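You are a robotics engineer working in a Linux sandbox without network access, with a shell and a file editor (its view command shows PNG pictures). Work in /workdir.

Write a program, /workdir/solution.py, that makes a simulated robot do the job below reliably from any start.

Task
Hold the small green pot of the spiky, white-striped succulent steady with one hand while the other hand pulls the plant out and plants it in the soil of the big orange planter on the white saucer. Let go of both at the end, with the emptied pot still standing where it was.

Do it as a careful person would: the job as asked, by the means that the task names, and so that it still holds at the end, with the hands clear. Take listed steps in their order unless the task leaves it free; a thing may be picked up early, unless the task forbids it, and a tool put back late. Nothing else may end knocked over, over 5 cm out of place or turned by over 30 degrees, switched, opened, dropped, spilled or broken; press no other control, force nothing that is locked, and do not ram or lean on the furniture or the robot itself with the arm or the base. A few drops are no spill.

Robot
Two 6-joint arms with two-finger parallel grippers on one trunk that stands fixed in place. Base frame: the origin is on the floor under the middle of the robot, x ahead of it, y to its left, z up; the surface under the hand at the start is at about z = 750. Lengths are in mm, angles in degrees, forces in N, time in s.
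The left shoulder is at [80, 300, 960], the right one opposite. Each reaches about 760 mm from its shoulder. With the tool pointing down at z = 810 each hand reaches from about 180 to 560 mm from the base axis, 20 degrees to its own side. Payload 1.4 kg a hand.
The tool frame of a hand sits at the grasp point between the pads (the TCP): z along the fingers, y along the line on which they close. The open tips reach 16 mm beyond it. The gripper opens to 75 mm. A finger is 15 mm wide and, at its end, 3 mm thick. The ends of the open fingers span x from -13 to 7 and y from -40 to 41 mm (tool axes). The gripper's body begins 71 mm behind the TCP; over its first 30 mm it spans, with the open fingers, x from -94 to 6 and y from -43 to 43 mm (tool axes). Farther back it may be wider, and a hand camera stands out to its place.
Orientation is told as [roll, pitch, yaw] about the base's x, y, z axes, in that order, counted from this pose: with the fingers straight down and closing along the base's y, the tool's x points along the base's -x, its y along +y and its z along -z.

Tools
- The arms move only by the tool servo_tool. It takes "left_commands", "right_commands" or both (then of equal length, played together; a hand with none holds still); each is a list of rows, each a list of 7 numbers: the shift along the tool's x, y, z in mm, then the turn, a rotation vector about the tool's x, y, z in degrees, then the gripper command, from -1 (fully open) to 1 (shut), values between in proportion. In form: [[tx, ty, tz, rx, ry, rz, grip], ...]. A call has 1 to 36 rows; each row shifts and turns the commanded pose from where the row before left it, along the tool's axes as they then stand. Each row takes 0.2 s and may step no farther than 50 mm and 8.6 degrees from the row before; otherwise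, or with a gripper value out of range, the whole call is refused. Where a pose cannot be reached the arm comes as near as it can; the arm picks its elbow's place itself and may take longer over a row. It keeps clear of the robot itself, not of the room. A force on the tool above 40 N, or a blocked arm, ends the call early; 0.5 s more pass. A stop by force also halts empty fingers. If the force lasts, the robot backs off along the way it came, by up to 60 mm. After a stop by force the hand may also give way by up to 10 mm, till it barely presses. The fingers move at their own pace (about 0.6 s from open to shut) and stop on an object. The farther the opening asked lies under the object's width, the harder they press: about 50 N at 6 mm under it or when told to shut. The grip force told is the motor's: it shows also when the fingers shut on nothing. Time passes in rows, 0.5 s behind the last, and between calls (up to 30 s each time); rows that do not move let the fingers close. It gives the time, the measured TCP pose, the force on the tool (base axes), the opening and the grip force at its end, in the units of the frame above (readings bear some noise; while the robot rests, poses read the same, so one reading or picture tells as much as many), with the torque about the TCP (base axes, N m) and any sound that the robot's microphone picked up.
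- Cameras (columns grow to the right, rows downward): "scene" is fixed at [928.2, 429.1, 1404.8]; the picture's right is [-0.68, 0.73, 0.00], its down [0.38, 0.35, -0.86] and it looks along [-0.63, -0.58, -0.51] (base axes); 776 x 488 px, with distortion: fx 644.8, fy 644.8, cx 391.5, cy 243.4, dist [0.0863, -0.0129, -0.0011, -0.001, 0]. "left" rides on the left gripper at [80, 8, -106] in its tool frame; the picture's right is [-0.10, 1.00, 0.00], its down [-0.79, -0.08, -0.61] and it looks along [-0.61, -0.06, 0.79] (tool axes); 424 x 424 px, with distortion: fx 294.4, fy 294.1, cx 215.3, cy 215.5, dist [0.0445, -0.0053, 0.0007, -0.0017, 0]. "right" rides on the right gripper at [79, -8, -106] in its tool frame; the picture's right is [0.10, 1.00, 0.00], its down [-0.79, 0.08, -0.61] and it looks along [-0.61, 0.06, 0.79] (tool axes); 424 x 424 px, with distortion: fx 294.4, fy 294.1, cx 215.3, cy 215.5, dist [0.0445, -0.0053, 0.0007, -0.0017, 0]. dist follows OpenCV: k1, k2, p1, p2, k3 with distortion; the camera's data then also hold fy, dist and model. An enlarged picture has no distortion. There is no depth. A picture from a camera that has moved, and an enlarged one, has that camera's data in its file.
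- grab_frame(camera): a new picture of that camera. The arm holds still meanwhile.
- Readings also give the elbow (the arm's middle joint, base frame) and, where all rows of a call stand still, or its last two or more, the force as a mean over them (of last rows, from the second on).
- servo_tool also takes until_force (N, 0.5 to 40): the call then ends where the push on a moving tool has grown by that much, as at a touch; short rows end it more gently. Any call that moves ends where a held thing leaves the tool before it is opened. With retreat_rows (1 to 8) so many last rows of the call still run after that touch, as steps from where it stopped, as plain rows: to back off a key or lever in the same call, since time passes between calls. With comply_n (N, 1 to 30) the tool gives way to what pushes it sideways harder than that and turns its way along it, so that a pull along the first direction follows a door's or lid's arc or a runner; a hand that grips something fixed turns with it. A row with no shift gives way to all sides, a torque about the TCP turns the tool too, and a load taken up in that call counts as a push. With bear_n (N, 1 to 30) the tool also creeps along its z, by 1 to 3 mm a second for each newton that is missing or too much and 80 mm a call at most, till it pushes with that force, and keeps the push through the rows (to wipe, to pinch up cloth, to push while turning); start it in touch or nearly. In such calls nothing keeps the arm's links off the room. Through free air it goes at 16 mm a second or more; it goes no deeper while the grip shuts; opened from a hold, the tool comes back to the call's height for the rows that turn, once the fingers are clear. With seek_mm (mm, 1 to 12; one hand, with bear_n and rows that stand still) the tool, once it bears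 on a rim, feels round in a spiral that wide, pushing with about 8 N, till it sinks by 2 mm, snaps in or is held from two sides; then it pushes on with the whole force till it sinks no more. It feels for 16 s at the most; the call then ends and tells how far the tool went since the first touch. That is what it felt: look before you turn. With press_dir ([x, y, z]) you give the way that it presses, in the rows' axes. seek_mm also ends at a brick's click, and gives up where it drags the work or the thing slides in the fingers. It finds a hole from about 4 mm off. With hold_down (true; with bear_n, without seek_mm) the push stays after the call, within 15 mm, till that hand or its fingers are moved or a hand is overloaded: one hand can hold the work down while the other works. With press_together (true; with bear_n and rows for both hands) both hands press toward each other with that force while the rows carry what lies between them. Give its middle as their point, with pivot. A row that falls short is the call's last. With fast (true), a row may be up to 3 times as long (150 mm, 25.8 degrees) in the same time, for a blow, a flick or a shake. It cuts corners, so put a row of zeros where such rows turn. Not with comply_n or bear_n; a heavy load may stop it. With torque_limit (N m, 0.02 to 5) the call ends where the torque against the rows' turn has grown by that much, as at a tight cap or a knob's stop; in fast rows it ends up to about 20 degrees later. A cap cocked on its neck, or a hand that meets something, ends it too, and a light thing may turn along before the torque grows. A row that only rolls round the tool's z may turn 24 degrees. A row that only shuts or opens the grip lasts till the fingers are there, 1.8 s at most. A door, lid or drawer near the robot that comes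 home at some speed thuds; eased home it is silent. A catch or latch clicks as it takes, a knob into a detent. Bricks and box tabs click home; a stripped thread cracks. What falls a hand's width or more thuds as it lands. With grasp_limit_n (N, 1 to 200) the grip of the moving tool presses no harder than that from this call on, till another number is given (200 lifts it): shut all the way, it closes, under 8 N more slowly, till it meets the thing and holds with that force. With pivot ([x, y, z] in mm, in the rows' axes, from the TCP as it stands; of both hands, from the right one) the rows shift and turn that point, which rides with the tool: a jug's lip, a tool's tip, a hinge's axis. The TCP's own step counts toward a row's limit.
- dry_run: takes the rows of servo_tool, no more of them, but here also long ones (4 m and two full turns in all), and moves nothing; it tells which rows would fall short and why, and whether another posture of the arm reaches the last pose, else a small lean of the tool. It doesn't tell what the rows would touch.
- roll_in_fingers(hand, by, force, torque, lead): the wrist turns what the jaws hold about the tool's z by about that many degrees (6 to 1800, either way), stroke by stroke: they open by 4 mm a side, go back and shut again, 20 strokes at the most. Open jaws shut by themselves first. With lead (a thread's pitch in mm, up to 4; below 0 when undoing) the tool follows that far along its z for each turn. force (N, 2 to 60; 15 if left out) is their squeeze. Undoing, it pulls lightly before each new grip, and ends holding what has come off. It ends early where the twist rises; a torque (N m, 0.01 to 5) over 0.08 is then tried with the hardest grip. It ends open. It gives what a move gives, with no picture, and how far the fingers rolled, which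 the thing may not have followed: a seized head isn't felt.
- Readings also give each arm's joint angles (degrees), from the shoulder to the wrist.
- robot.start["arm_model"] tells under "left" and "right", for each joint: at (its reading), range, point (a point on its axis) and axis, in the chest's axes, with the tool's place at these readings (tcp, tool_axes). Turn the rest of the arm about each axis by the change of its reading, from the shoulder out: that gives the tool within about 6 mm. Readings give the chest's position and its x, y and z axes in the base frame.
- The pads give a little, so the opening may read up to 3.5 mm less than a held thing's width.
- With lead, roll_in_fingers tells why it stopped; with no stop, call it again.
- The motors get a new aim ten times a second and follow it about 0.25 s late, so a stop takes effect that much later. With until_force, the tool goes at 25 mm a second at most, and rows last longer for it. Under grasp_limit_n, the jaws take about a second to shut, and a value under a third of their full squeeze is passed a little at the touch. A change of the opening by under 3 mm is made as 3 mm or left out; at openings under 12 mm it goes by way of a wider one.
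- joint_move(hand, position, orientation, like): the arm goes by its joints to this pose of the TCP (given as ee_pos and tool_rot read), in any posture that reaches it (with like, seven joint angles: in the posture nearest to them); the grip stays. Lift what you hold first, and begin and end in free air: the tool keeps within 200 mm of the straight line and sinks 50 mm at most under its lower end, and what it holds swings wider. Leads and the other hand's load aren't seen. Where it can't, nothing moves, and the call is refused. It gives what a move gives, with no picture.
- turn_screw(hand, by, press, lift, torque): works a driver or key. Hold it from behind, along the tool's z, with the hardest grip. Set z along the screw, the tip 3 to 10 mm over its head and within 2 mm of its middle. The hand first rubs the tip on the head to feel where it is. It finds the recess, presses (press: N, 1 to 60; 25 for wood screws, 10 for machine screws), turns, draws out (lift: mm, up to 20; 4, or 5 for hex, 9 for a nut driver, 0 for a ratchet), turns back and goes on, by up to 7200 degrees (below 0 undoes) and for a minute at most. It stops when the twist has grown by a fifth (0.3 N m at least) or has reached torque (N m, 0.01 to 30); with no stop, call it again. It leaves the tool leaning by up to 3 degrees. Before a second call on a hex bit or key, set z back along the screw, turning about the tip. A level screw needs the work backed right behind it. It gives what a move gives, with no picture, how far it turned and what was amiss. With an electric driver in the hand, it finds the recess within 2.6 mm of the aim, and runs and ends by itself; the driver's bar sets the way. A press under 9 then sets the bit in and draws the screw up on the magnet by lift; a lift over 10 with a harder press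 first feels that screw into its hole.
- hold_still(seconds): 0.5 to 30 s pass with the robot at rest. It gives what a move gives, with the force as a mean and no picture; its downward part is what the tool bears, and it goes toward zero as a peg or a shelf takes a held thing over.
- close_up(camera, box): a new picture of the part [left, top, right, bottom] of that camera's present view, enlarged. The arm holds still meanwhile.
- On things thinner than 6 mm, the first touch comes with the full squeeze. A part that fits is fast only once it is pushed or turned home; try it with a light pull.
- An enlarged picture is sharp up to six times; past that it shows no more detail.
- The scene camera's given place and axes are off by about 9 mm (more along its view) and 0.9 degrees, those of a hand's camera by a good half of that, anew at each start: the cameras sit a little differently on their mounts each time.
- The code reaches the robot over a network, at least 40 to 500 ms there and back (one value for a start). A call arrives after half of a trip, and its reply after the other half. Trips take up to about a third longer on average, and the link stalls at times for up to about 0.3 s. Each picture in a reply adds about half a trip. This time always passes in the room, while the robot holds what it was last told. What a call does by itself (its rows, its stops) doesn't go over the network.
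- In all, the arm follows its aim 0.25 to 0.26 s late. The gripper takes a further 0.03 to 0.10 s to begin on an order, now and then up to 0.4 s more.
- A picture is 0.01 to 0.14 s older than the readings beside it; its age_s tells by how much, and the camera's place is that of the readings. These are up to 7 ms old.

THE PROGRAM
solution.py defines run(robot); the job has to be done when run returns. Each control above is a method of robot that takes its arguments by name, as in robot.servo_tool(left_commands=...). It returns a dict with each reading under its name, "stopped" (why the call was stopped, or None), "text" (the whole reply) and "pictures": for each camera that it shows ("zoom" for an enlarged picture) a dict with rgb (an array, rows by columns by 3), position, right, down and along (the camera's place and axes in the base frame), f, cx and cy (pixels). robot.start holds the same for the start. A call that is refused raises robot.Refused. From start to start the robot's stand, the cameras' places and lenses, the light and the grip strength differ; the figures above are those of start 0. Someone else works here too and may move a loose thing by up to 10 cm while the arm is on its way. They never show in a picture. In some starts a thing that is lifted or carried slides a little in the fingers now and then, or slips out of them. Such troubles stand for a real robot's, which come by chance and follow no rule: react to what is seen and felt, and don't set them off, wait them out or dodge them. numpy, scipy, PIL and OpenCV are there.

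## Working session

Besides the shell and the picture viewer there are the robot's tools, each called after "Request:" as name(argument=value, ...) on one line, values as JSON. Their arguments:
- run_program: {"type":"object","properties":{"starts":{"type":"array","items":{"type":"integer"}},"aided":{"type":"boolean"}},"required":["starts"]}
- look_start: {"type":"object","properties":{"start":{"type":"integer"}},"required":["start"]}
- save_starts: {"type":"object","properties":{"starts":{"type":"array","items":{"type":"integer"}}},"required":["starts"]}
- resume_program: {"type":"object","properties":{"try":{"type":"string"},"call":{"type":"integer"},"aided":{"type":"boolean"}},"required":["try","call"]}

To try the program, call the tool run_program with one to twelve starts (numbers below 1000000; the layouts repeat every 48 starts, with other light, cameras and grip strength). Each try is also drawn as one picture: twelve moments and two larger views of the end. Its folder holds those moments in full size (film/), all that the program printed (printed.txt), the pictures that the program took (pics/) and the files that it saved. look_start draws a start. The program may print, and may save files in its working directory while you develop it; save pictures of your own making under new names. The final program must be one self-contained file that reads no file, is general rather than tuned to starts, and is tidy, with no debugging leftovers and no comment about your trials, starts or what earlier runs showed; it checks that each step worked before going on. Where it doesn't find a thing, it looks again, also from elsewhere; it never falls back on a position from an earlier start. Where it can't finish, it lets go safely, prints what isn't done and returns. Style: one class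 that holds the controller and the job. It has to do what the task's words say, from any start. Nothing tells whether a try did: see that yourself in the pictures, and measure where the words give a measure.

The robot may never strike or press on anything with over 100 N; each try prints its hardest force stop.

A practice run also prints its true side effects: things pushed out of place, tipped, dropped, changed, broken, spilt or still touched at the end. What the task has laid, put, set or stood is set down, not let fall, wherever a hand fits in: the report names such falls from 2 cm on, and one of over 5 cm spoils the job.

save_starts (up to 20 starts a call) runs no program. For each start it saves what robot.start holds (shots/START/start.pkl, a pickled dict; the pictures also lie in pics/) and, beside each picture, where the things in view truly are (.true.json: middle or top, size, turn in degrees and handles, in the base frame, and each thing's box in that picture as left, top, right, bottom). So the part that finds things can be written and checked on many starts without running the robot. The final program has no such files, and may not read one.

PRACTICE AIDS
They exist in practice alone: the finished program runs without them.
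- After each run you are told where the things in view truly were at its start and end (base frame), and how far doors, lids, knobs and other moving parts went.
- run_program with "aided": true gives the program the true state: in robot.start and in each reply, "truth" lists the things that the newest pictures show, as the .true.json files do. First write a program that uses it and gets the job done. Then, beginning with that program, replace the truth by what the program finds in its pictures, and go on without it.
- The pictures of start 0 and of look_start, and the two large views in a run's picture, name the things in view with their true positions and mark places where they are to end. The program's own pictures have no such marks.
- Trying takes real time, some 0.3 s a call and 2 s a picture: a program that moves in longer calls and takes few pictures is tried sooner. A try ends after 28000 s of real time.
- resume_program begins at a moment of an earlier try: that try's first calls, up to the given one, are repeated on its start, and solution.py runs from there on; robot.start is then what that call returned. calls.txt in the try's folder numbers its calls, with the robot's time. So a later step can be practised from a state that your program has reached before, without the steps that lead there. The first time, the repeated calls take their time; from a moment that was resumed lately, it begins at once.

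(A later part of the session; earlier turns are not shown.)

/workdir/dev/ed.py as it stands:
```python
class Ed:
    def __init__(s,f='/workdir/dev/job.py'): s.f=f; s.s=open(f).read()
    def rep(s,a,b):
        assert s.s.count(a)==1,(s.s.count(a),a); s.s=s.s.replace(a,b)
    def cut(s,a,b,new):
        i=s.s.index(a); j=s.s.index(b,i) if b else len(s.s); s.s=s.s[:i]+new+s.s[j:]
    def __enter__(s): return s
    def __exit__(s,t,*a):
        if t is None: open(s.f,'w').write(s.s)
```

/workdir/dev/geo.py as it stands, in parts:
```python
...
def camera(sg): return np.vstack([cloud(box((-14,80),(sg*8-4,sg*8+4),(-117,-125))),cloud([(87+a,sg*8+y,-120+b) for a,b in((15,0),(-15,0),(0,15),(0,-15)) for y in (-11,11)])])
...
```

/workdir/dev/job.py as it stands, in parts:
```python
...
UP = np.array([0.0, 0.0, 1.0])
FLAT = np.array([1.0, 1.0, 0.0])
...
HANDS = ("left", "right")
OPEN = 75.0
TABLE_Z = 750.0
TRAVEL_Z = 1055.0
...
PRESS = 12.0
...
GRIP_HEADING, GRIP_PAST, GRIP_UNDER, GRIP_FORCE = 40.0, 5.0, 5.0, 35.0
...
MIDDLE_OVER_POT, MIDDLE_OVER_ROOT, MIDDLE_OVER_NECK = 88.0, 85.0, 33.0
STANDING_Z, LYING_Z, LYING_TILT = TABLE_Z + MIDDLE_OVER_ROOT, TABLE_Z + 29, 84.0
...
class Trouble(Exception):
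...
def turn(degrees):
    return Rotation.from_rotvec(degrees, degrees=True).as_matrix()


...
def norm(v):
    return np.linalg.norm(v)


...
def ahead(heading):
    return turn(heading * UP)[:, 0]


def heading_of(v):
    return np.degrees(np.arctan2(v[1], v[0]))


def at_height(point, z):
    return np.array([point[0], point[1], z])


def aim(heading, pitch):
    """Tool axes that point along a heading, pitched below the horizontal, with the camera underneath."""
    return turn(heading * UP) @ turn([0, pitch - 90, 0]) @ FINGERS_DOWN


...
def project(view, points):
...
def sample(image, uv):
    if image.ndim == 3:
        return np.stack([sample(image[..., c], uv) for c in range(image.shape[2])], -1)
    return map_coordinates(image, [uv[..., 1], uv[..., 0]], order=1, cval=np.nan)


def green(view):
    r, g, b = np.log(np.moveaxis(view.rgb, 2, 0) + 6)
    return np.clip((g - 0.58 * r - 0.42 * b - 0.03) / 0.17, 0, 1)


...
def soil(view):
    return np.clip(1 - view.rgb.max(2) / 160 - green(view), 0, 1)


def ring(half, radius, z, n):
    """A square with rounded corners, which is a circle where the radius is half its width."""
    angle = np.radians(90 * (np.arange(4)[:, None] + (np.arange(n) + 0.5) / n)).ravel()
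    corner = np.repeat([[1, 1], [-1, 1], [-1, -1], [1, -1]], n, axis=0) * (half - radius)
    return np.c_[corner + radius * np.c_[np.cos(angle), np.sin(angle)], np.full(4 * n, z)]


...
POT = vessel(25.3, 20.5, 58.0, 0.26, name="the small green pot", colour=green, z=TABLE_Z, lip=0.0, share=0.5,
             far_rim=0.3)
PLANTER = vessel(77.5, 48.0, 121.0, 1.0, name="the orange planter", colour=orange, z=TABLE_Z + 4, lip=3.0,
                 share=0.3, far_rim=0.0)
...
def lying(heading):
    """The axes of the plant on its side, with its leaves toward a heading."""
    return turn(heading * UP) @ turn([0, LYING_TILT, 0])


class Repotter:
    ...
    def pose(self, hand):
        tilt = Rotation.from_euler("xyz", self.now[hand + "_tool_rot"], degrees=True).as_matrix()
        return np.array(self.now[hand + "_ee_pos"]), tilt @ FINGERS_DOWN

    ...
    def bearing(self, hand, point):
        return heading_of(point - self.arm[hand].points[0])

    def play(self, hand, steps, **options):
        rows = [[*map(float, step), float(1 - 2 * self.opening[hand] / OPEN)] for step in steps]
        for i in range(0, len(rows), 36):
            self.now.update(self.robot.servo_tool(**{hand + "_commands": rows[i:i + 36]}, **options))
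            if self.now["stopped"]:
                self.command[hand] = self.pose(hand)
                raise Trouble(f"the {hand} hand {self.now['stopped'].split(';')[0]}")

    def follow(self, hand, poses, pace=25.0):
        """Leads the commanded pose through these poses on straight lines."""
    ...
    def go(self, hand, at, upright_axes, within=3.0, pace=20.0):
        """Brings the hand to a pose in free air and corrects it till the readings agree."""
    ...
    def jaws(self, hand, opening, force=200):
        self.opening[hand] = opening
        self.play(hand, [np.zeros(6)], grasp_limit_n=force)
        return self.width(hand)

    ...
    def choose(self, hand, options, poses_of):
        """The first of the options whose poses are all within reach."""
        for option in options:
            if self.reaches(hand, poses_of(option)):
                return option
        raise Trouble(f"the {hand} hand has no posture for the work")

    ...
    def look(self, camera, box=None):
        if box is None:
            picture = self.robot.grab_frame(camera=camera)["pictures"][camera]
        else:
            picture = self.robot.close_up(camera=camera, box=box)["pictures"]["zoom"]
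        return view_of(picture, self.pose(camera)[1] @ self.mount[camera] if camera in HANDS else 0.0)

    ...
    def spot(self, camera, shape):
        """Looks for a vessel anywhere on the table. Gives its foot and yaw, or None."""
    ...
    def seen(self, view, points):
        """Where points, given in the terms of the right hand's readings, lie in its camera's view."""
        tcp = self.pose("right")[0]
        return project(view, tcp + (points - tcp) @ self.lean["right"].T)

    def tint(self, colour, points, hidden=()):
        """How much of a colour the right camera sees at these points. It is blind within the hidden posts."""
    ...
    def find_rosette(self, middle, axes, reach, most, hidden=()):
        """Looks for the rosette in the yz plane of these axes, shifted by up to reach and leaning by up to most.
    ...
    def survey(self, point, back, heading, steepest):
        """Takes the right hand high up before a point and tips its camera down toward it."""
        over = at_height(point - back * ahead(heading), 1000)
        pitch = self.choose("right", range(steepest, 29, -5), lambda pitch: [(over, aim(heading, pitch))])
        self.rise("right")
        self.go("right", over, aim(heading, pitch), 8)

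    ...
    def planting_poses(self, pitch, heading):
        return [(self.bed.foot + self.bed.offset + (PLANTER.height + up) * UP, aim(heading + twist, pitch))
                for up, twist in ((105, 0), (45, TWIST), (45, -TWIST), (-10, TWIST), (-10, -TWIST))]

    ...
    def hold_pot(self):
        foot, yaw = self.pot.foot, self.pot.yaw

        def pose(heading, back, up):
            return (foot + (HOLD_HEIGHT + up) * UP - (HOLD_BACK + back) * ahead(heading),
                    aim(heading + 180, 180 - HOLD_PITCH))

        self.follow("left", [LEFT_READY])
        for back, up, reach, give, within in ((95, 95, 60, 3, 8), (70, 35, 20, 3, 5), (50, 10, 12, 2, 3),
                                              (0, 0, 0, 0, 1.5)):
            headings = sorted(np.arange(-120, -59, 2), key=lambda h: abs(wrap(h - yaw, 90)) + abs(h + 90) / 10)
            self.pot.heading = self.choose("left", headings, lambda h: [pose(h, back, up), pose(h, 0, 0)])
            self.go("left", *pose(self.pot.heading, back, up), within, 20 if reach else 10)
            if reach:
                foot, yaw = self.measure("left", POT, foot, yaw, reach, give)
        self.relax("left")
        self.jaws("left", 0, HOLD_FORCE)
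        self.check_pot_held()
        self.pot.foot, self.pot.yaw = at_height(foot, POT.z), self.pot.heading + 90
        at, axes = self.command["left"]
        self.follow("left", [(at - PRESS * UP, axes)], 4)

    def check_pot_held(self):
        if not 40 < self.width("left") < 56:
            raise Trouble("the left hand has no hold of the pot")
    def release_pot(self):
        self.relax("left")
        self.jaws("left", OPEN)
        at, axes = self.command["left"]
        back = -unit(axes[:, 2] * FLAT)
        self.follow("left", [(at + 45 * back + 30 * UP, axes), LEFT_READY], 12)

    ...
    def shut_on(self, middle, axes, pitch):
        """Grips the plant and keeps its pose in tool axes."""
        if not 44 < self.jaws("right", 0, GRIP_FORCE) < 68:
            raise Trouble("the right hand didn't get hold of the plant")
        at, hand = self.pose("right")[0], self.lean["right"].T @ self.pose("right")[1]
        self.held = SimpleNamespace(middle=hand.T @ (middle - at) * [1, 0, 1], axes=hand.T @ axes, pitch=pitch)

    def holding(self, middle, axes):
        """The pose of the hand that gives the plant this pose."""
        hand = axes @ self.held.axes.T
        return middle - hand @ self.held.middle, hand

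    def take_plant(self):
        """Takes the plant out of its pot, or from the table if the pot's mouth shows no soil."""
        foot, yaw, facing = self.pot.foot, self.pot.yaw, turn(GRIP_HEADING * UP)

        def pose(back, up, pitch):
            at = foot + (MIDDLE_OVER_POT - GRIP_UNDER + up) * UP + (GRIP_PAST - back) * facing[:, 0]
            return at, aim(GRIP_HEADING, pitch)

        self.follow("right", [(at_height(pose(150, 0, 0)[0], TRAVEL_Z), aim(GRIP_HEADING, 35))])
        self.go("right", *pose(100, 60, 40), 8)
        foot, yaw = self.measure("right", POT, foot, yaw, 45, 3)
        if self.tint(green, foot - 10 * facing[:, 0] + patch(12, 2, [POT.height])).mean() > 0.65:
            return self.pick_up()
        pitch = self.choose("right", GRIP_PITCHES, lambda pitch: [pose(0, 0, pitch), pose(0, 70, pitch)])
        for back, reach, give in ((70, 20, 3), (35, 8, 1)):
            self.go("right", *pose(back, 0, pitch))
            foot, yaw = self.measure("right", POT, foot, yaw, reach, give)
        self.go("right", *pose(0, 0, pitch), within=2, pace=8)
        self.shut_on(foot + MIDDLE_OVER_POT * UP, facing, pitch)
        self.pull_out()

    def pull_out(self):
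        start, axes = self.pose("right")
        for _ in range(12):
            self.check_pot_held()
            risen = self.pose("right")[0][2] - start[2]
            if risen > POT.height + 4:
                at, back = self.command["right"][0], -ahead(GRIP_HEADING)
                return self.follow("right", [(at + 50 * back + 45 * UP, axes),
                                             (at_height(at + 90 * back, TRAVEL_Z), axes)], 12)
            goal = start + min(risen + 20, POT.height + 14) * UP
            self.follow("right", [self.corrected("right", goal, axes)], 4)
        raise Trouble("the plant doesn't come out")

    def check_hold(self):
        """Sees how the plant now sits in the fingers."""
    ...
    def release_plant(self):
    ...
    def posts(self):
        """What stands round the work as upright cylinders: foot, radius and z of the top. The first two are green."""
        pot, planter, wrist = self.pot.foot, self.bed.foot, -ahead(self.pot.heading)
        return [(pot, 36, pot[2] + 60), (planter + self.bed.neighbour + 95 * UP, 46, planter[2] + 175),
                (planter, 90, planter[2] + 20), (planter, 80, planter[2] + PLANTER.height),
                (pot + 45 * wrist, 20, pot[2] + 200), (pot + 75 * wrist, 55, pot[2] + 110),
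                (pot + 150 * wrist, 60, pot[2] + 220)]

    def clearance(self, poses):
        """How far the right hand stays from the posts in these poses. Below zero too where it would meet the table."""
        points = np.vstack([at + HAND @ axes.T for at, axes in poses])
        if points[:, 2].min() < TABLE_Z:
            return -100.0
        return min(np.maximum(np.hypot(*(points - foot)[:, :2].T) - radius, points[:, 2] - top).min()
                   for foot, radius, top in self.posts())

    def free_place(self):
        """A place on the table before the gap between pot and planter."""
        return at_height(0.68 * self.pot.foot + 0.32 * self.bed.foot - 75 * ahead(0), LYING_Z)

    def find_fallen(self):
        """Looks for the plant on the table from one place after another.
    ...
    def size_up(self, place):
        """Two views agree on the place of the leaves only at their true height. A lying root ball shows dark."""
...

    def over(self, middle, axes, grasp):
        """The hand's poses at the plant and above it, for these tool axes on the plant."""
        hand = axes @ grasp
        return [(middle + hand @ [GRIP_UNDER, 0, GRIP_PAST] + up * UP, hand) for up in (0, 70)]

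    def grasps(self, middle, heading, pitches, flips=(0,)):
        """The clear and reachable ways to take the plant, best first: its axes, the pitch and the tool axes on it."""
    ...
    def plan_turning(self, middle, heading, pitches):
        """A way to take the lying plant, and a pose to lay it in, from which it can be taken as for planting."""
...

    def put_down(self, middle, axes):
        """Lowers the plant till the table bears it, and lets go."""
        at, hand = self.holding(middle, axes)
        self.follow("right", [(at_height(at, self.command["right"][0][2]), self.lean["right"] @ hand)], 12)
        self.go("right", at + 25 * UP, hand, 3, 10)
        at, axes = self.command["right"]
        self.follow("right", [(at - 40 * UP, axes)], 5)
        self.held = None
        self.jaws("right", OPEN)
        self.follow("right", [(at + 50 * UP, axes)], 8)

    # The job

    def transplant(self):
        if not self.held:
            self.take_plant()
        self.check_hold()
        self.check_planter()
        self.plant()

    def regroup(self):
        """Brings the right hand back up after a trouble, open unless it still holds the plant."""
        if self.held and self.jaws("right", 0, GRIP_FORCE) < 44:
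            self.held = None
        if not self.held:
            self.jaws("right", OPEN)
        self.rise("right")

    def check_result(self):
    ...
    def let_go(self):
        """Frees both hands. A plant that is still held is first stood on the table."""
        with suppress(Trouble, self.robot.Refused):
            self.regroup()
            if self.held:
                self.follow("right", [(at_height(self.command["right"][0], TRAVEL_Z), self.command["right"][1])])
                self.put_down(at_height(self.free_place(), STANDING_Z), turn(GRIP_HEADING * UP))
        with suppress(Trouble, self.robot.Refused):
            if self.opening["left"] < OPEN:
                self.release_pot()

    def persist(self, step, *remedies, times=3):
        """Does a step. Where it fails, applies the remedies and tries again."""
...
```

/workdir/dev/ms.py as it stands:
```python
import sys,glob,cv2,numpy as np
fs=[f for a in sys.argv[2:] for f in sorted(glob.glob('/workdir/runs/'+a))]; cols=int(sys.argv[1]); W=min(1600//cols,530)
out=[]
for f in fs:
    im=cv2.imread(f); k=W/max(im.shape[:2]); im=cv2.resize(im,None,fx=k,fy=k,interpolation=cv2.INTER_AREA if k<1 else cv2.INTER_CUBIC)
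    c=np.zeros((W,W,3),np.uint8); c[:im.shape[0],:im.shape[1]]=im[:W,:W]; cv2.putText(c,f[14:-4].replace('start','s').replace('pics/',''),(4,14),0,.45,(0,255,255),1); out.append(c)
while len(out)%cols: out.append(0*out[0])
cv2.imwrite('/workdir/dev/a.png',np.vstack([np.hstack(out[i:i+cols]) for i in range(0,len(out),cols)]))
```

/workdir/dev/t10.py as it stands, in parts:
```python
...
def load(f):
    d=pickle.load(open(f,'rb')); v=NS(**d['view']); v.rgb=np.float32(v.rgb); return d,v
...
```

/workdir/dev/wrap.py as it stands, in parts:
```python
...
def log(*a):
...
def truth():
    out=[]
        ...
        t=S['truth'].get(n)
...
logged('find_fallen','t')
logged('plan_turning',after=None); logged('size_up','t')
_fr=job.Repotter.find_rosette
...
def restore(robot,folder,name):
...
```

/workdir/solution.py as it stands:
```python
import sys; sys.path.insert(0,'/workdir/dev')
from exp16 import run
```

```bash
cd /workdir; cat > dev/cover.py <<'E'
import sys,pickle,numpy as np
sys.path.insert(0,'/workdir/dev')
from job import *
from multiprocessing import Pool
st=pickle.load(open('/workdir/shots/0/start.pkl','rb'))
def case(a):
    pot,d=a
    s=Repotter(SimpleNamespace(start=st))
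    P=np.array([*pot,750.]); s.pot=SimpleNamespace(foot=P,heading=-90)
    s.bed=SimpleNamespace(foot=P+[5,-249,4],neighbour=np.array([-43,48,0.]))
    out=''
    for h in range(-180,180,30):
        m=at_height(P+[*d,0],LYING_Z)
        if next(s.grasps(m,h,(25,31,19)),None): out+='D'
        else:
            try: s.plan_turning(m,h,(25,31,19)); out+='t'
            except Trouble: out+='.'
    return out+('S' if next(s.grasps(at_height(m,STANDING_Z),None,(25,31,19)),None) else '-')
if __name__=='__main__':
    ds=[(-100,30),(-100,-40),(-100,-110),(-45,-75),(0,-100),(70,-70)]
    pots=[(510,100),(560,100),(610,100)]
    r=Pool(8).map(case,[(p,d) for p in pots for d in ds])
    print(ds)
    for i,p in enumerate(pots): print(p,r[i*len(ds):(i+1)*len(ds)])
E
nproc; time timeout 550 python3 dev/cover.py
```

```text
2
[(-100, 30), (-100, -40), (-100, -110), (-45, -75), (0, -100), (70, -70)]
(510, 100) ['tt..D......DS', 'ttttDDttttDDS', '.ttt...ttDDDS', 'ttt........DS', '...........DS', '............S']
(560, 100) ['............S', '...tDt....tDS', '.t.....tttDDS', '...........DS', '...........DS', '............S']
(610, 100) ['............S', '...........DS', '...........DS', '............S', '............S', '............S']
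real	4m44.973s
user	9m15.240s
sys	0m0.313s
```

```bash
cd /workdir/dev; python3 - <<'E'
from ed import Ed
with Ed() as e:
    e.rep("""                self.command[hand] = self.pose(hand)
                raise Trouble(f"the {hand} hand {self.now['stopped'].split(';')[0]}")""",
"""                self.command = {side: self.pose(side) for side in HANDS}
                raise Trouble(f"the move was {self.now['stopped'].split(';')[0]}")""")
    e.rep("""        self.pot.foot, self.pot.yaw = at_height(foot, POT.z), self.pot.heading + 90
        at, axes = self.command["left"]
        self.follow("left", [(at - PRESS * UP, axes)], 4)
""","""        self.pot.foot, self.pot.yaw = at_height(foot, POT.z), self.pot.heading + 90

    def press_pot(self):
        at, axes = self.command["left"]
        self.follow("left", [(at_height(at, self.pose("left")[0][2] - PRESS), axes)], 4)
""")
    e.rep("""        self.follow("right", [(at_height(pose(150, 0, 0)[0], TRAVEL_Z), aim(GRIP_HEADING, 35))])
""","""        self.press_pot()
        self.follow("right", [(at_height(pose(150, 0, 0)[0], TRAVEL_Z), aim(GRIP_HEADING, 35))])
""")
    e.rep("""    def pull_out(self):
        start, axes""","""    def pull_out(self):
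        \"\"\"Draws the root ball straight up out of the pot, then lifts it past the left hand's camera.\"\"\"
        start, axes""")
    e.rep("""                at, back = self.command["right"][0], -ahead(GRIP_HEADING)
                return self.follow("right", [(at + 50 * back + 45 * UP, axes),
                                             (at_height(at + 90 * back, TRAVEL_Z), axes)], 12)
""","""                at, aside = self.command["right"][0], ahead(self.pot.heading)
                return self.follow("right", [(at + 40 * aside + 10 * UP, axes),
                                             (at_height(at + 70 * aside, TRAVEL_Z), axes)], 12)
""")
    e.cut("    def over(self, middle, axes, grasp):","    def put_down(self, middle, axes):",'''    def over(self, middle, axes, pitch, *heights):
        """The hand's poses so far above its grip on a plant with this middle and these axes."""
        hand = axes @ aim(0, pitch)
        return [(middle + hand @ [GRIP_UNDER, 0, GRIP_PAST] + up * UP, hand) for up in heights]

    def plan_grasp(self, middle, heading):
        """The plant's axes and the pitch of the clearest grip that is within reach and also serves for planting."""
        axes, step = (turn(self.bearing("right", middle) * UP), 22) if heading is None else (lying(heading), 8)
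        rated = []
        for roll, pitch in product(range(-3, 4), (25, 31, 19)):
            rolled = axes @ turn(roll * step * UP)
            room = self.clearance(self.over(middle, rolled, pitch, 0, 70))
            if room > 0:
                rated.append((4 * abs(roll) - min(room, 25), (rolled, pitch)))
        grasps = [grasp for _, grasp in sorted(rated, key=lambda r: r[0])]
        return self.choose("right", grasps, lambda grasp: self.over(middle, *grasp, 0, 70)
                           + self.planting_poses(grasp[1], self.bed.heading))

    def pick_up(self):
        """Takes the plant up from the table and holds it upright."""
        middle, heading = self.find_fallen()
        axes, pitch = self.plan_grasp(middle, heading)
        (above, hand), = self.over(middle, axes, pitch, 140)
        self.follow("right", [(above, self.lean["right"] @ hand)])
        for _ in range(2):
            self.go("right", *self.over(middle, axes, pitch, 50)[0], 2, 10)
            match, better, _ = self.find_rosette(middle, axes, 20, 24, () if heading is None else self.posts()[:2])
            middle = better if match > 0.45 else middle
        self.go("right", *self.over(middle, axes, pitch, 0)[0], 6, 6)
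        self.shut_on(middle, axes, pitch)
        (at, hand), place = self.command["right"], self.free_place()
        steep = aim(self.bearing("right", place), pitch if heading is None else 70)
        self.follow("right", [(at + 75 * UP, hand), (at_height(place, 1010), steep),
                              (at_height(place, TRAVEL_Z), aim(self.bed.heading, pitch))], 10)

''')
    e.cut("    def put_down(self, middle, axes):","    # The job",'''    def put_down(self):
        """Stands the plant on the table and lets go."""
        at, hand = self.holding(at_height(self.free_place(), STANDING_Z), turn(GRIP_HEADING * UP))
        self.follow("right", [(at_height(self.command["right"][0], TRAVEL_Z), self.command["right"][1]),
                              (at_height(at, TRAVEL_Z), self.lean["right"] @ hand)], 12)
        self.go("right", at + 25 * UP, hand, 3, 10)
        at, axes = self.command["right"]
        self.follow("right", [(at - 40 * UP, axes)], 5)
        self.held = None
        self.jaws("right", OPEN)
        self.follow("right", [(at + 50 * UP, axes)], 8)

''')
    e.rep("""                self.follow("right", [(at_height(self.command["right"][0], TRAVEL_Z), self.command["right"][1])])
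                self.put_down(at_height(self.free_place(), STANDING_Z), turn(GRIP_HEADING * UP))
""","""                self.put_down()
""")
E
sed -i "s/^logged('plan_turning',after=None); /logged('plan_grasp'); /" wrap.py; grep -n "plan_grasp" wrap.py; python3 -c "import wrap"; wc -l job.py; grep -E 'size_up|find_fallen|rosette' ../runs/048_start28/log.txt | cut -c1-200; ls ../runs/048_start28/pics | head -40
```

```text
61:logged('plan_grasp'); logged('size_up','t')
905 job.py
[104 #83]     rosette 5 0.67 [ 0. 28. 66.] -114
[112 #90] size_up -> ([507.4  40.3 779. ] 210) pot [513, 96, 779] y-90 t0 z750 | plant [483, 36, 776] y-171 t84 z739 | jade [472, -101, 841] y-90 t0 z757 | planter [515, -149, 815] y-90 t0 z754
[112 #90] find_fallen -> ([507.4  40.3 779. ] 210) pot [513, 96, 779] y-90 t0 z750 | plant [483, 36, 776] y-171 t84 z739 | jade [472, -101, 841] y-90 t0 z757 | planter [515, -149, 815] y-90 t0 z754
[125 #100]     rosette 10 0.67 [ 0. 28. 67.] -114
[133 #107] size_up -> ([507.3  40.8 779. ] 205) pot [513, 96, 779] y-90 t0 z750 | plant [483, 36, 776] y-171 t84 z739 | jade [472, -101, 841] y-90 t0 z757 | planter [515, -149, 815] y-90 t0 z754
[133 #107] find_fallen -> ([507.3  40.8 779. ] 205) pot [513, 96, 779] y-90 t0 z750 | plant [483, 36, 776] y-171 t84 z739 | jade [472, -101, 841] y-90 t0 z757 | planter [515, -149, 815] y-90 t0 z754
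075_right.json
075_right.png
096_right.json
096_right.png
097_zoom.json
097_zoom.png
098_right.json
098_right.png
102_right.json
102_right.png
106_right.json
106_right.png
109_right.json
109_right.png
110_right.json
110_right.png
116_right.json
116_right.png
117_zoom.json
117_zoom.png
118_right.json
118_right.png
122_right.json
122_right.png
126_right.json
126_right.png
129_right.json
129_right.png
130_right.json
130_right.png
136_right.json
136_right.png
137_zoom.json
137_zoom.png
143_right.json
143_right.png
144_zoom.json
144_zoom.png
```

```bash
cd /workdir; python3 - <<'E'
import cv2,numpy as np,sys
sys.path.insert(0,'dev'); import job
from types import SimpleNamespace as N
ims=[]
for n in (106,109,110):
    im=cv2.imread(f'runs/048_start28/pics/{n}_right.png'); ims.append(im)
v=N(rgb=cv2.GaussianBlur(ims[2][:,:,::-1].astype(np.float32),(0,0),.8))
ims.append(cv2.cvtColor(np.uint8(255*job.soil(v)),cv2.COLOR_GRAY2BGR))
cv2.imwrite('dev/a.png',np.hstack(ims[1:]))
E
```

```text
(no output)
```

View /workdir/dev/a.png

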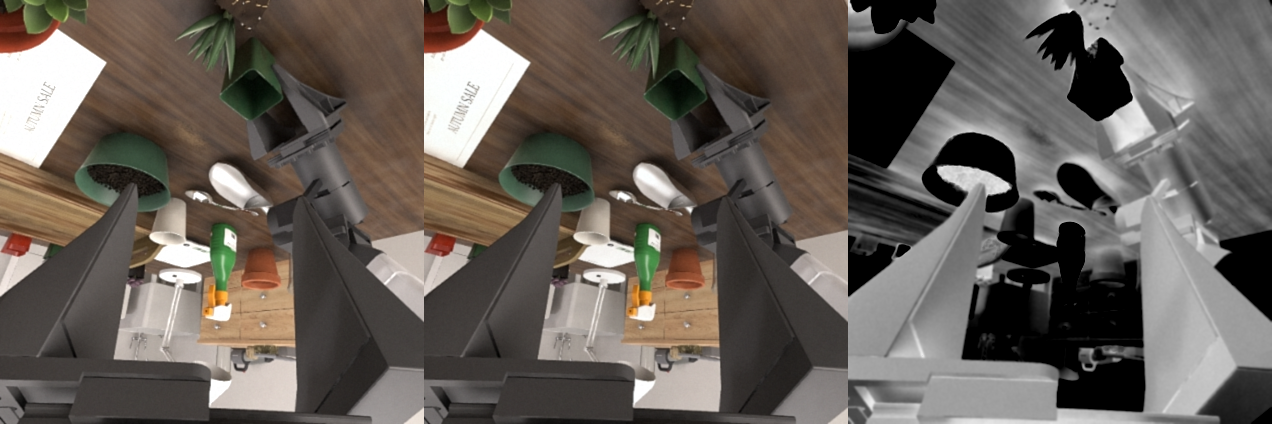

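```bash
cd /workdir; cat > dev/fan.py <<'E'
import sys,glob,pickle,numpy as np,cv2
sys.path.insert(0,'/workdir/dev')
from job import *
np.set_printoptions(precision=1,suppress=True)
ims=[];seen=set()
for f in sorted(glob.glob('/workdir/runs/*/r[0-9]*.pkl')):
    d=pickle.load(open(f,'rb')); t=d['truth'].get('zebra haworthia')
    if not t or t['tilt']<70 or not 700<t['centre'][2]<800 or d['args'][2]<100: continue
    v=SimpleNamespace(**d['view']); v.rgb=np.float32(v.rgb)
    m=d['out'][1]; c=np.array(t['centre'])
    if norm(m-c)>60: continue
    key=(f.split('/')[3],tuple(np.int32(v.eye/15)))
    if key in seen: continue
    seen.add(key)
    tcp=np.array(d['now']['right_ee_pos'])
    S=lambda p:project(v,tcp+(p-tcp)@d['lean'].T)
    img=green(v)
    for foot,radius,top in d['args'][4]:
        rings=np.vstack([ring(radius,radius,z,4) for z in (foot[2],top)])+foot*FLAT
        cv2.fillConvexPoly(img,cv2.convexHull(np.int32(S(rings).clip(-1e4,1e4))),0.0)
    xy=np.dstack(np.mgrid[-50:51,-50:51]); P=m+np.dstack([xy,np.zeros((101,101))])
    G=np.nan_to_num(sample(img,S(P))); L=np.nan_to_num(sample(np.log(v.rgb[...,1]+10),S(P)))
    mid=(G[...,None]*xy).sum((0,1))/G.sum()
    res=[]
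    for I,w in ((G,1),(L,G),(L,cv2.erode(G,np.ones((3,3))))):
        g=np.dstack(np.gradient(I)); g=g/np.sqrt(np.linalg.norm(g,axis=2,keepdims=True)+1e-3)*np.atleast_3d(w); g=g.reshape(-1,2)
        neck=np.linalg.lstsq(g,(g*xy.reshape(-1,2)).sum(1),rcond=None)[0]
        res.append((int(heading_of(mid-neck)),int(norm(mid-neck))))
    print(f[14:],'true~',int(heading_of(m[:2]+mid-c[:2])),'yaw',t['yaw'],res,'tmpl',d['out'][2],round(d['out'][0],2))
    ims.append(cv2.resize(np.uint8(np.nan_to_num(sample(v.rgb,S(P))))[::-1,::-1,::-1],None,fx=2,fy=2))
cv2.imwrite('/workdir/dev/a.png',np.vstack([np.hstack((ims+[ims[0]*0]*6)[i:i+6]) for i in range(0,len(ims),6)]))
E
python3 dev/fan.py
```

```text
038_start10/r05.pkl true~ -150 yaw -173.0 [(173, 12), (167, 9), (174, 9)] tmpl -174 0.85
047_start28/r05.pkl true~ 26 yaw -167.0 [(23, 9), (9, 13), (8, 12)] tmpl 48 0.75
048_start28/r05.pkl true~ 12 yaw -171.0 [(29, 9), (2, 15), (3, 14)] tmpl -114 0.67
```

View /workdir/dev/a.png

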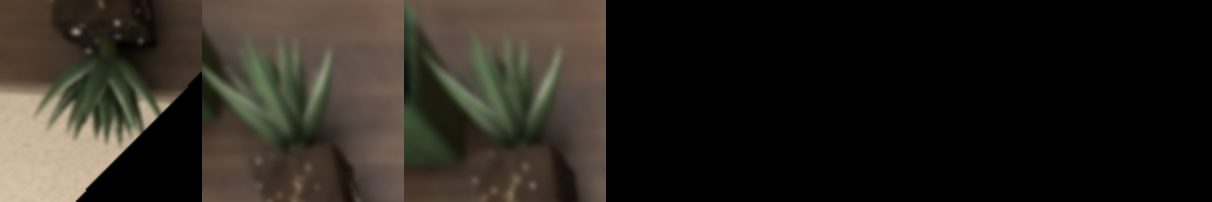

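```bash
cd /workdir; sed -i 's/for I,w in ((G,1),(L,G),(L,cv2.erode(G,np.ones((3,3))))):/for I,w in ((G,1),(G*np.exp(L),1),(G*np.exp(2*L),1),(L,G)):/' dev/fan.py; python3 dev/fan.py; sed -i 's#g=g/np.sqrt(np.linalg.norm(g,axis=2,keepdims=True)+1e-3)\*np.atleast_3d(w)#g=g*np.atleast_3d(w)#' dev/fan.py; python3 dev/fan.py
```

```text
038_start10/r05.pkl true~ -150 yaw -173.0 [(173, 12), (-179, 9), (-174, 8), (167, 9)] tmpl -174 0.85
047_start28/r05.pkl true~ 26 yaw -167.0 [(23, 9), (14, 7), (6, 6), (9, 13)] tmpl 48 0.75
048_start28/r05.pkl true~ 12 yaw -171.0 [(29, 9), (26, 6), (20, 5), (2, 15)] tmpl -114 0.67
038_start10/r05.pkl true~ -150 yaw -173.0 [(171, 15), (179, 12), (-173, 10), (78, 9)] tmpl -174 0.85
047_start28/r05.pkl true~ 26 yaw -167.0 [(10, 12), (-17, 5), (-31, 5), (12, 15)] tmpl 48 0.75
048_start28/r05.pkl true~ 12 yaw -171.0 [(16, 14), (10, 8), (4, 7), (4, 18)] tmpl -114 0.67
```

```bash
cd /workdir/dev; python3 - <<'E'
from ed import Ed
with Ed() as e:
    e.cut("def soil(view):","def ring(half","")
    e.cut("    def size_up(self, place):","    def over(self",'''    def size_up(self, place):
        """Two views agree on the place of the leaves only at their true height. Their edges meet at the neck."""
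        grid = np.dstack([*np.mgrid[-80:81, -80:81], np.zeros((161, 161))])
        planes, middles = np.array([grid + at_height(place, z) for z in (LYING_Z, STANDING_Z)]), []
        for back, steepest in ((150, 50), (80, 85)):
            self.survey(place, back, self.bearing("right", place), steepest)
            images = self.greenness(planes, self.posts()[:2]) + 1e-6
            middles.append(np.array([np.average(plane, (0, 1), np.dstack([image] * 3))
                                     for plane, image in zip(planes, images)]))
        if_lying, if_standing = np.linalg.norm(middles[0] - middles[1], axis=1)
        if min(if_lying, if_standing) > 25 or images[0].sum() < 400:
            raise Trouble("what shows green there isn't the plant")
        if if_standing < if_lying:
            return middles[1][1], None
        slopes, offsets = np.dstack(np.gradient(images[0])), (middles[1][0] - planes[0])[..., :2]
        from_neck = np.linalg.lstsq(slopes.reshape(-1, 2), (slopes * offsets).sum(2).ravel(), rcond=None)[0]
        return middles[1][0], heading_of(from_neck)

''')
    e.rep('''    def tint(self, colour, points, hidden=()):
        """How much of a colour the right camera sees at these points. It is blind within the hidden posts."""
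        view = self.look("right")
        image = colour(view)
''','''    def greenness(self, points, hidden=()):
        """How much green the right camera sees at these points. It is blind within the hidden posts."""
        view = self.look("right")
        image = green(view)
''')
    e.s=e.s.replace("self.tint(green, ","self.greenness(")
E
grep -n "tint" job.py; python3 -c "import wrap"; cat > exp14.py <<'E'
import wrap as W,job,numpy as np
from job import *
def run(robot):
    P=eval(open('/workdir/dev/params.txt').read())
    s=W.restore(robot,P['folder'],'check_hold'); print(P)
    try:
        h=P['topple']; place=at_height(s.free_place()+P.get('shift',(0,0,0)),TABLE_Z+MIDDLE_OVER_ROOT+P.get('up',8))
        at,hand=s.holding(place,turn(P.get('tip',28)*ahead(h+90))@turn(P.get('face',20)*UP))
        s.follow('right',[(at_height(at,950),s.command['right'][1]),(at_height(at,890),hand)],12); s.go('right',at,hand,4,10)
        s.held=None; s.jaws('right',OPEN); s.follow('right',[(at+90*UP,hand)],15); s.regroup()
        if P.get('full'): s.persist(s.transplant,s.regroup,times=2); s.release_plant(); s.release_pot(); s.check_result()
        else: s.take_plant(); s.check_hold()
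    except Trouble as t: print('TROUBLE',t); s.let_go()
    W.log('end',W.truth())
E
echo "dict(folder='042_start28',topple=140,face=30,tip=55,up=-15,shift=(10,0,0),full=True)" > params.txt; sed -i 's/exp16/exp14/' ../solution.py; cat rl.sh
```

```text
270:        tint, rgb = sample(colour, track), np.nan_to_num(sample(view.rgb, track))
271:        total = np.cumsum(np.pad(np.nan_to_num(tint), ((0, 0), (1, 0))), 1)
277:        visible = np.isfinite(tint).all(1)
#!/bin/bash
d=$(ls -d /workdir/runs/${1:-0}* | tail -1); echo $d
grep -v -e '  fit ' -e ' jaws ' -e ' measure .*lean' -e ' spot ' $d/log.txt | sed -E 's/ -> None//; s/pot \[[^]]*\] y[-0-9]+ (t[0-9]+) z[0-9]+ \| /p\1 /; s/\| jade \[[^]]*\] y[-0-9]+ (t[0-9]+).*/j\1/; s/ [pj]t[0-2]\b//g; s/, / /g; s/  +/ /g; s/\[ /[/g' | cut -c1-190
cd /workdir; python3 dev/ms.py 5 "$(basename $d)/r*.png" 2>/dev/null
```

Request:
resume_program(try="044_start28", call=61, aided=true)

```text
start 28: the program ran to its end; ended at 204 s after 69 calls; force stops 0; side effects: none; picture: runs/058_start28/film.png
truly, at the start (base frame, mm): zebra haworthia nursery pot middle [510.0, 100.0, 779.0], turned -90.0 degrees; zebra haworthia middle [510.0, 98.0, 806.0], turned -90.0 degrees; terracotta-coloured planter middle [515.0, -149.0, 815.0], turned -90.0 degrees; jade crassula middle [472.0, -101.0, 841.0], turned -90.0 degrees; white saucer middle [510.0, -150.0, 761.0], turned -90.0 degrees; metal scoop middle [695.0, 300.0, 771.0], turned 82.0 degrees; dusty empty nursery pot middle [734.0, -408.0, 773.0], turned -82.0 degrees; spoon middle [772.0, 300.0, 759.0], turned -84.0 degrees; green echeveria middle [805.0, -181.0, 801.0], turned -89.0 degrees; watering jug middle [735.0, 585.0, 822.0], turned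 110.0 degrees; green echeveria nursery pot middle [809.0, -179.0, 779.0], turned -89.0 degrees; potting mix tub middle [775.0, 85.0, 785.0], turned -90.0 degrees
truly, at the end (base frame, mm): zebra haworthia nursery pot middle [513.0, 97.0, 779.0], turned -90.0 degrees; zebra haworthia middle [540.0, -153.0, 856.0], turned 67.0 degrees; jade crassula middle [471.0, -102.0, 841.0], turned -89.0 degrees; terracotta-coloured planter middle [516.0, -149.0, 815.0], turned -90.0 degrees; white saucer middle [510.0, -150.0, 761.0], turned -90.0 degrees; metal scoop middle [695.0, 300.0, 771.0], turned 82.0 degrees; spoon middle [772.0, 300.0, 759.0], turned -84.0 degrees; green echeveria middle [805.0, -181.0, 801.0], turned -89.0 degrees; green echeveria nursery pot middle [809.0, -179.0, 779.0], turned -89.0 degrees; watering jug middle [735.0, 585.0, 822.0], turned 110.0 degrees; potting mix tub middle [775.0, 85.0, 785.0], turned -90.0 degrees; plant mister trigger middle [865.0, 361.0, 930.0], turned to -0.0 degrees (shut 0.0, open 20.0)
truly, parts that move: plant mister trigger turns from 0 (shut) to 20 (open) degrees: -0 at the start, -0 to -0 on the way, -0 at the end
{'folder': '042_start28', 'topple': 140, 'face': 30, 'tip': 55, 'up': -15, 'shift': (10, 0, 0), 'full': True}
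```

```bash
cd /workdir; bash dev/rl.sh | cut -c1-230
```

```text
/workdir/runs/058_start28
[93 #75] regroup 74.50 plant [412 -37 774] y150 t81 z734
[105 #84] rosette 5 0.82 [-0. -37. -48.] -141
[113 #90] size_up -> ([385.9 -19.9 779. ] 132.16) plant [412 -37 774] y150 t81 z734
[113 #90] find_fallen -> ([385.9 -19.9 779. ] 132.16) plant [412 -37 774] y150 t81 z734
[113 #90] plan_grasp -> (R[-93. 41.2 103.2] 31) 
[120 #94] rosette 6 0.84 [-0. 3. -0.] -15
[122 #96] rosette 7 0.83 [-0. -0. 1.] -18
[126 #98] shut_on 57.70 31 [-5.4 0. -1.3] R[-0. 0.3 0.3] plant [416 -36 774] y146 t81 z734
[134 #99] pick_up 57.70 31 [-5.4 0. -1.3] R[-0. 0.3 0.3] plant [442 19 1017] y67 t15 z957
[134 #100] rosette 8 0.72 [-0. -5. -2.] -12
[134 #100] check_hold 57.70 31 [-3.7 -0. -0.2] R[-7. 0.3 0.3] plant [442 19 1017] y67 t15 z957
[134 #102] check_planter 57.70 31 [-3.7 -0. -0.2] R[-7. 0.3 0.3] plant [442 19 1017] y67 t15 z957
[182 #116] plant 57.70 31 [-3.7 -0. -0.2] R[-7. 0.3 0.3] plant [541 -155 843] y66 t11 z782
[190 #121] release_plant 74.50 plant [541 -153 856] y67 t9 z797
[198 #124] release_pot 74.50 plant [541 -153 856] y67 t10 z797
[201 #130] check_result 74.50 plant [540 -153 856] y67 t10 z797
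[201 #130] end plant [540 -153 856] y67 t10 z797
```

```bash
cd /workdir; cat > dev/exp17.py <<'E'
import wrap as W,job,numpy as np
from job import *
def run(robot):
    pot=[t for t in robot.start['truth'] if t['name']==W.POTN][0]['centre']
    n=int(open('/workdir/dev/count.txt').read()); open('/workdir/dev/count.txt','w').write(str(n+1))
    P=eval(open('/workdir/dev/params.txt').read())[n]; print(P)
    R=job.Repotter; fp,sp,spot=R.find_pot,R.survey_planter,R.spot; todo=dict(P)
    def find_pot(s):
        fp(s)
        if 'pot' in todo: d=np.array([*todo.pop('pot'),0.]); s.pot.foot=s.pot.foot+d
    def survey_planter(s):
        sp(s)
        if 'bed' in todo: d=np.array([*todo.pop('bed'),0.]); s.bed.foot=s.bed.foot+d; s.bed.sighted=s.bed.sighted+d
    def spot2(s,camera,shape):
        if camera=='scene' and P.get('blind'): return None
        r=spot(s,camera,shape)
        if shape is PLANTER and 'first' in todo: r=(r[0]+[*todo.pop('first'),0],r[1])
        return r
    R.find_pot,R.survey_planter,R.spot=find_pot,survey_planter,spot2
    try: W.run(robot)
    finally: R.find_pot,R.survey_planter,R.spot=fp,sp,spot
E
echo 0 > dev/count.txt; echo "[dict(pot=(-90,0),bed=(60,-70)),dict(pot=(30,-90),first=(-50,80)),dict(blind=1),dict(pot=(60,70),bed=(-40,60),first=(70,-60))]" > dev/params.txt; sed -i 's/exp14/exp17/' solution.py
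```

```text
(no output)
```

Request:
run_program(starts=[1,2,3,4], aided=true)

```text
start 1: the program crashed; ended at 0 s after 0 calls; force stops 0; side effects: none; picture: runs/059_start1/film.png
truly, at the start (base frame, mm): zebra haworthia nursery pot middle [610.0, 150.0, 779.0], turned -90.0 degrees; zebra haworthia middle [610.0, 148.0, 806.0], turned -90.0 degrees; terracotta-coloured planter middle [615.0, -99.0, 815.0], turned -90.0 degrees; jade crassula middle [572.0, -51.0, 841.0], turned -90.0 degrees; white saucer middle [610.0, -100.0, 761.0], turned -90.0 degrees; metal scoop middle [795.0, 350.0, 771.0], turned 82.0 degrees
truly, at the end (base frame, mm): zebra haworthia nursery pot middle [610.0, 150.0, 779.0], turned -90.0 degrees; zebra haworthia middle [610.0, 148.0, 806.0], turned -90.0 degrees; terracotta-coloured planter middle [615.0, -99.0, 815.0], turned -90.0 degrees; jade crassula middle [572.0, -51.0, 841.0], turned -90.0 degrees; white saucer middle [610.0, -100.0, 761.0], turned -90.0 degrees; metal scoop middle [795.0, 350.0, 771.0], turned 82.0 degrees
Traceback (most recent call last):
  File "/workdir/dev/exp17.py", line 5, in run
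    n=int(open('/workdir/dev/count.txt').read()); open('/workdir/dev/count.txt','w').write(str(n+1))
ValueError: invalid literal for int() with base 10: ''

start 2: the program ran to its end; ended at 193 s after 131 calls; force stops 0; side effects: none; picture: runs/059_start2/film.png
truly, at the start (base frame, mm): zebra haworthia nursery pot middle [510.0, 150.0, 779.0], turned -90.0 degrees; zebra haworthia middle [510.0, 148.0, 806.0], turned -90.0 degrees; terracotta-coloured planter middle [515.0, -99.0, 815.0], turned -90.0 degrees; white saucer middle [510.0, -100.0, 761.0], turned -90.0 degrees; jade crassula middle [472.0, -51.0, 841.0], turned -90.0 degrees; metal scoop middle [695.0, 350.0, 771.0], turned 82.0 degrees; dusty empty nursery pot middle [734.0, -358.0, 773.0], turned -82.0 degrees; spoon middle [772.0, 350.0, 759.0], turned -84.0 degrees; potting mix tub middle [775.0, 135.0, 785.0], turned -90.0 degrees
truly, at the end (base frame, mm): zebra haworthia nursery pot middle [513.0, 146.0, 779.0], turned -88.0 degrees; zebra haworthia middle [619.0, -171.0, 803.0], turned 27.0 degrees; terracotta-coloured planter middle [509.0, -93.0, 815.0], turned -86.0 degrees; jade crassula middle [462.0, -48.0, 841.0], turned -86.0 degrees; white saucer middle [510.0, -100.0, 761.0], turned -90.0 degrees; metal scoop middle [695.0, 350.0, 771.0], turned 82.0 degrees; green echeveria middle [805.0, -131.0, 801.0], turned -89.0 degrees; green echeveria nursery pot middle [809.0, -129.0, 779.0], turned -89.0 degrees; spoon middle [772.0, 350.0, 759.0], turned -84.0 degrees; blue echeveria middle [871.0, -132.0, 800.0], turned -92.0 degrees; potting mix tub middle [775.0, 135.0, 785.0], turned -90.0 degrees; blue echeveria nursery pot middle [875.0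, -130.0, 779.0], turned -92.0 degrees; plant mister trigger middle [865.0, 411.0, 930.0], turned to -0.0 degrees (shut 0.0, open 20.0)
truly, parts that move: plant mister trigger turns from 0 (shut) to 20 (open) degrees: -0 at the start, -0 to -0 on the way, -0 at the end
{'pot': (30, -90), 'first': (-50, 80)}
Trying again: the left hand doesn't see the small green pot.
Trying again: the move was stopped in row 4 (right hand): the held thing left the tool.
Trying again: the right hand doesn't see the orange planter.
Not done: letting go and checking the result, because the right hand doesn't see the orange planter.

start 3: the program ran to its end; ended at 174 s after 109 calls; force stops 0; side effects: none; picture: runs/059_start3/film.png
truly, at the start (base frame, mm): zebra haworthia nursery pot middle [610.0, 100.0, 779.0], turned -90.0 degrees; zebra haworthia middle [610.0, 98.0, 806.0], turned -90.0 degrees; jade crassula middle [572.0, -101.0, 841.0], turned -90.0 degrees; terracotta-coloured planter middle [615.0, -149.0, 815.0], turned -90.0 degrees; white saucer middle [610.0, -150.0, 761.0], turned -90.0 degrees; metal scoop middle [795.0, 300.0, 771.0], turned 82.0 degrees
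truly, at the end (base frame, mm): zebra haworthia nursery pot middle [611.0, 98.0, 779.0], turned -87.0 degrees; zebra haworthia middle [636.0, -158.0, 854.0], turned -64.0 degrees; jade crassula middle [571.0, -100.0, 841.0], turned -92.0 degrees; terracotta-coloured planter middle [614.0, -149.0, 815.0], turned -90.0 degrees; white saucer middle [610.0, -150.0, 761.0], turned -90.0 degrees; green echeveria middle [905.0, -181.0, 801.0], turned -89.0 degrees; green echeveria nursery pot middle [909.0, -179.0, 779.0], turned -89.0 degrees
truly, parts that move: plant mister trigger turns from 0 (shut) to 20 (open) degrees: -0 at the start, -0 to -0 on the way, -0 at the end
{'blind': 1}
The succulent stands in the planter and its empty pot where it was.

start 4: the program ran to its end; ended at 168 s after 94 calls; force stops 0; side effects: none; picture: runs/059_start4/film.png
truly, at the start (base frame, mm): zebra haworthia nursery pot middle [510.0, 100.0, 779.0], turned -90.0 degrees; zebra haworthia middle [510.0, 98.0, 806.0], turned -90.0 degrees; terracotta-coloured planter middle [515.0, -149.0, 815.0], turned -90.0 degrees; jade crassula middle [472.0, -101.0, 841.0], turned -90.0 degrees; white saucer middle [510.0, -150.0, 761.0], turned -90.0 degrees; metal scoop middle [695.0, 300.0, 771.0], turned 82.0 degrees; dusty empty nursery pot middle [734.0, -408.0, 773.0], turned -82.0 degrees; spoon middle [772.0, 300.0, 759.0], turned -84.0 degrees; empty nursery pot middle [766.0, -495.0, 779.0], turned -63.0 degrees; green echeveria middle [805.0, -181.0, 801.0], turned -89.0 degrees; green echeveria nursery pot middle [809.0, -179.0, 779.0], turned -89.0 degrees
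truly, at the end (base frame, mm): zebra haworthia nursery pot middle [514.0, 96.0, 779.0], turned -90.0 degrees; zebra haworthia middle [532.0, -164.0, 851.0], turned -69.0 degrees; jade crassula middle [472.0, -101.0, 841.0], turned -91.0 degrees; terracotta-coloured planter middle [515.0, -149.0, 815.0], turned -90.0 degrees; white saucer middle [510.0, -150.0, 761.0], turned -90.0 degrees; metal scoop middle [695.0, 300.0, 771.0], turned 82.0 degrees; spoon middle [772.0, 300.0, 759.0], turned -84.0 degrees; dusty empty nursery pot middle [734.0, -408.0, 773.0], turned -82.0 degrees; green echeveria middle [805.0, -181.0, 801.0], turned -89.0 degrees; green echeveria nursery pot middle [809.0, -179.0, 779.0], turned -89.0 degrees; watering jug middle [735.0, 585.0, 822.0], turned 110.0 degrees; potting mix tub middle [775.0, 85.0, 785.0], turned -90.0 degrees; plant mister trigger middle [865.0, 361.0, 930.0], turned to -0.0 degrees (shut 0.0, open 20.0)
truly, parts that move: plant mister trigger turns from 0 (shut) to 20 (open) degrees: -0 at the start, -0 to -0 on the way, -0 at the end
{'pot': (-90, 0), 'bed': (60, -70)}
The succulent stands in the planter and its empty pot where it was.
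```

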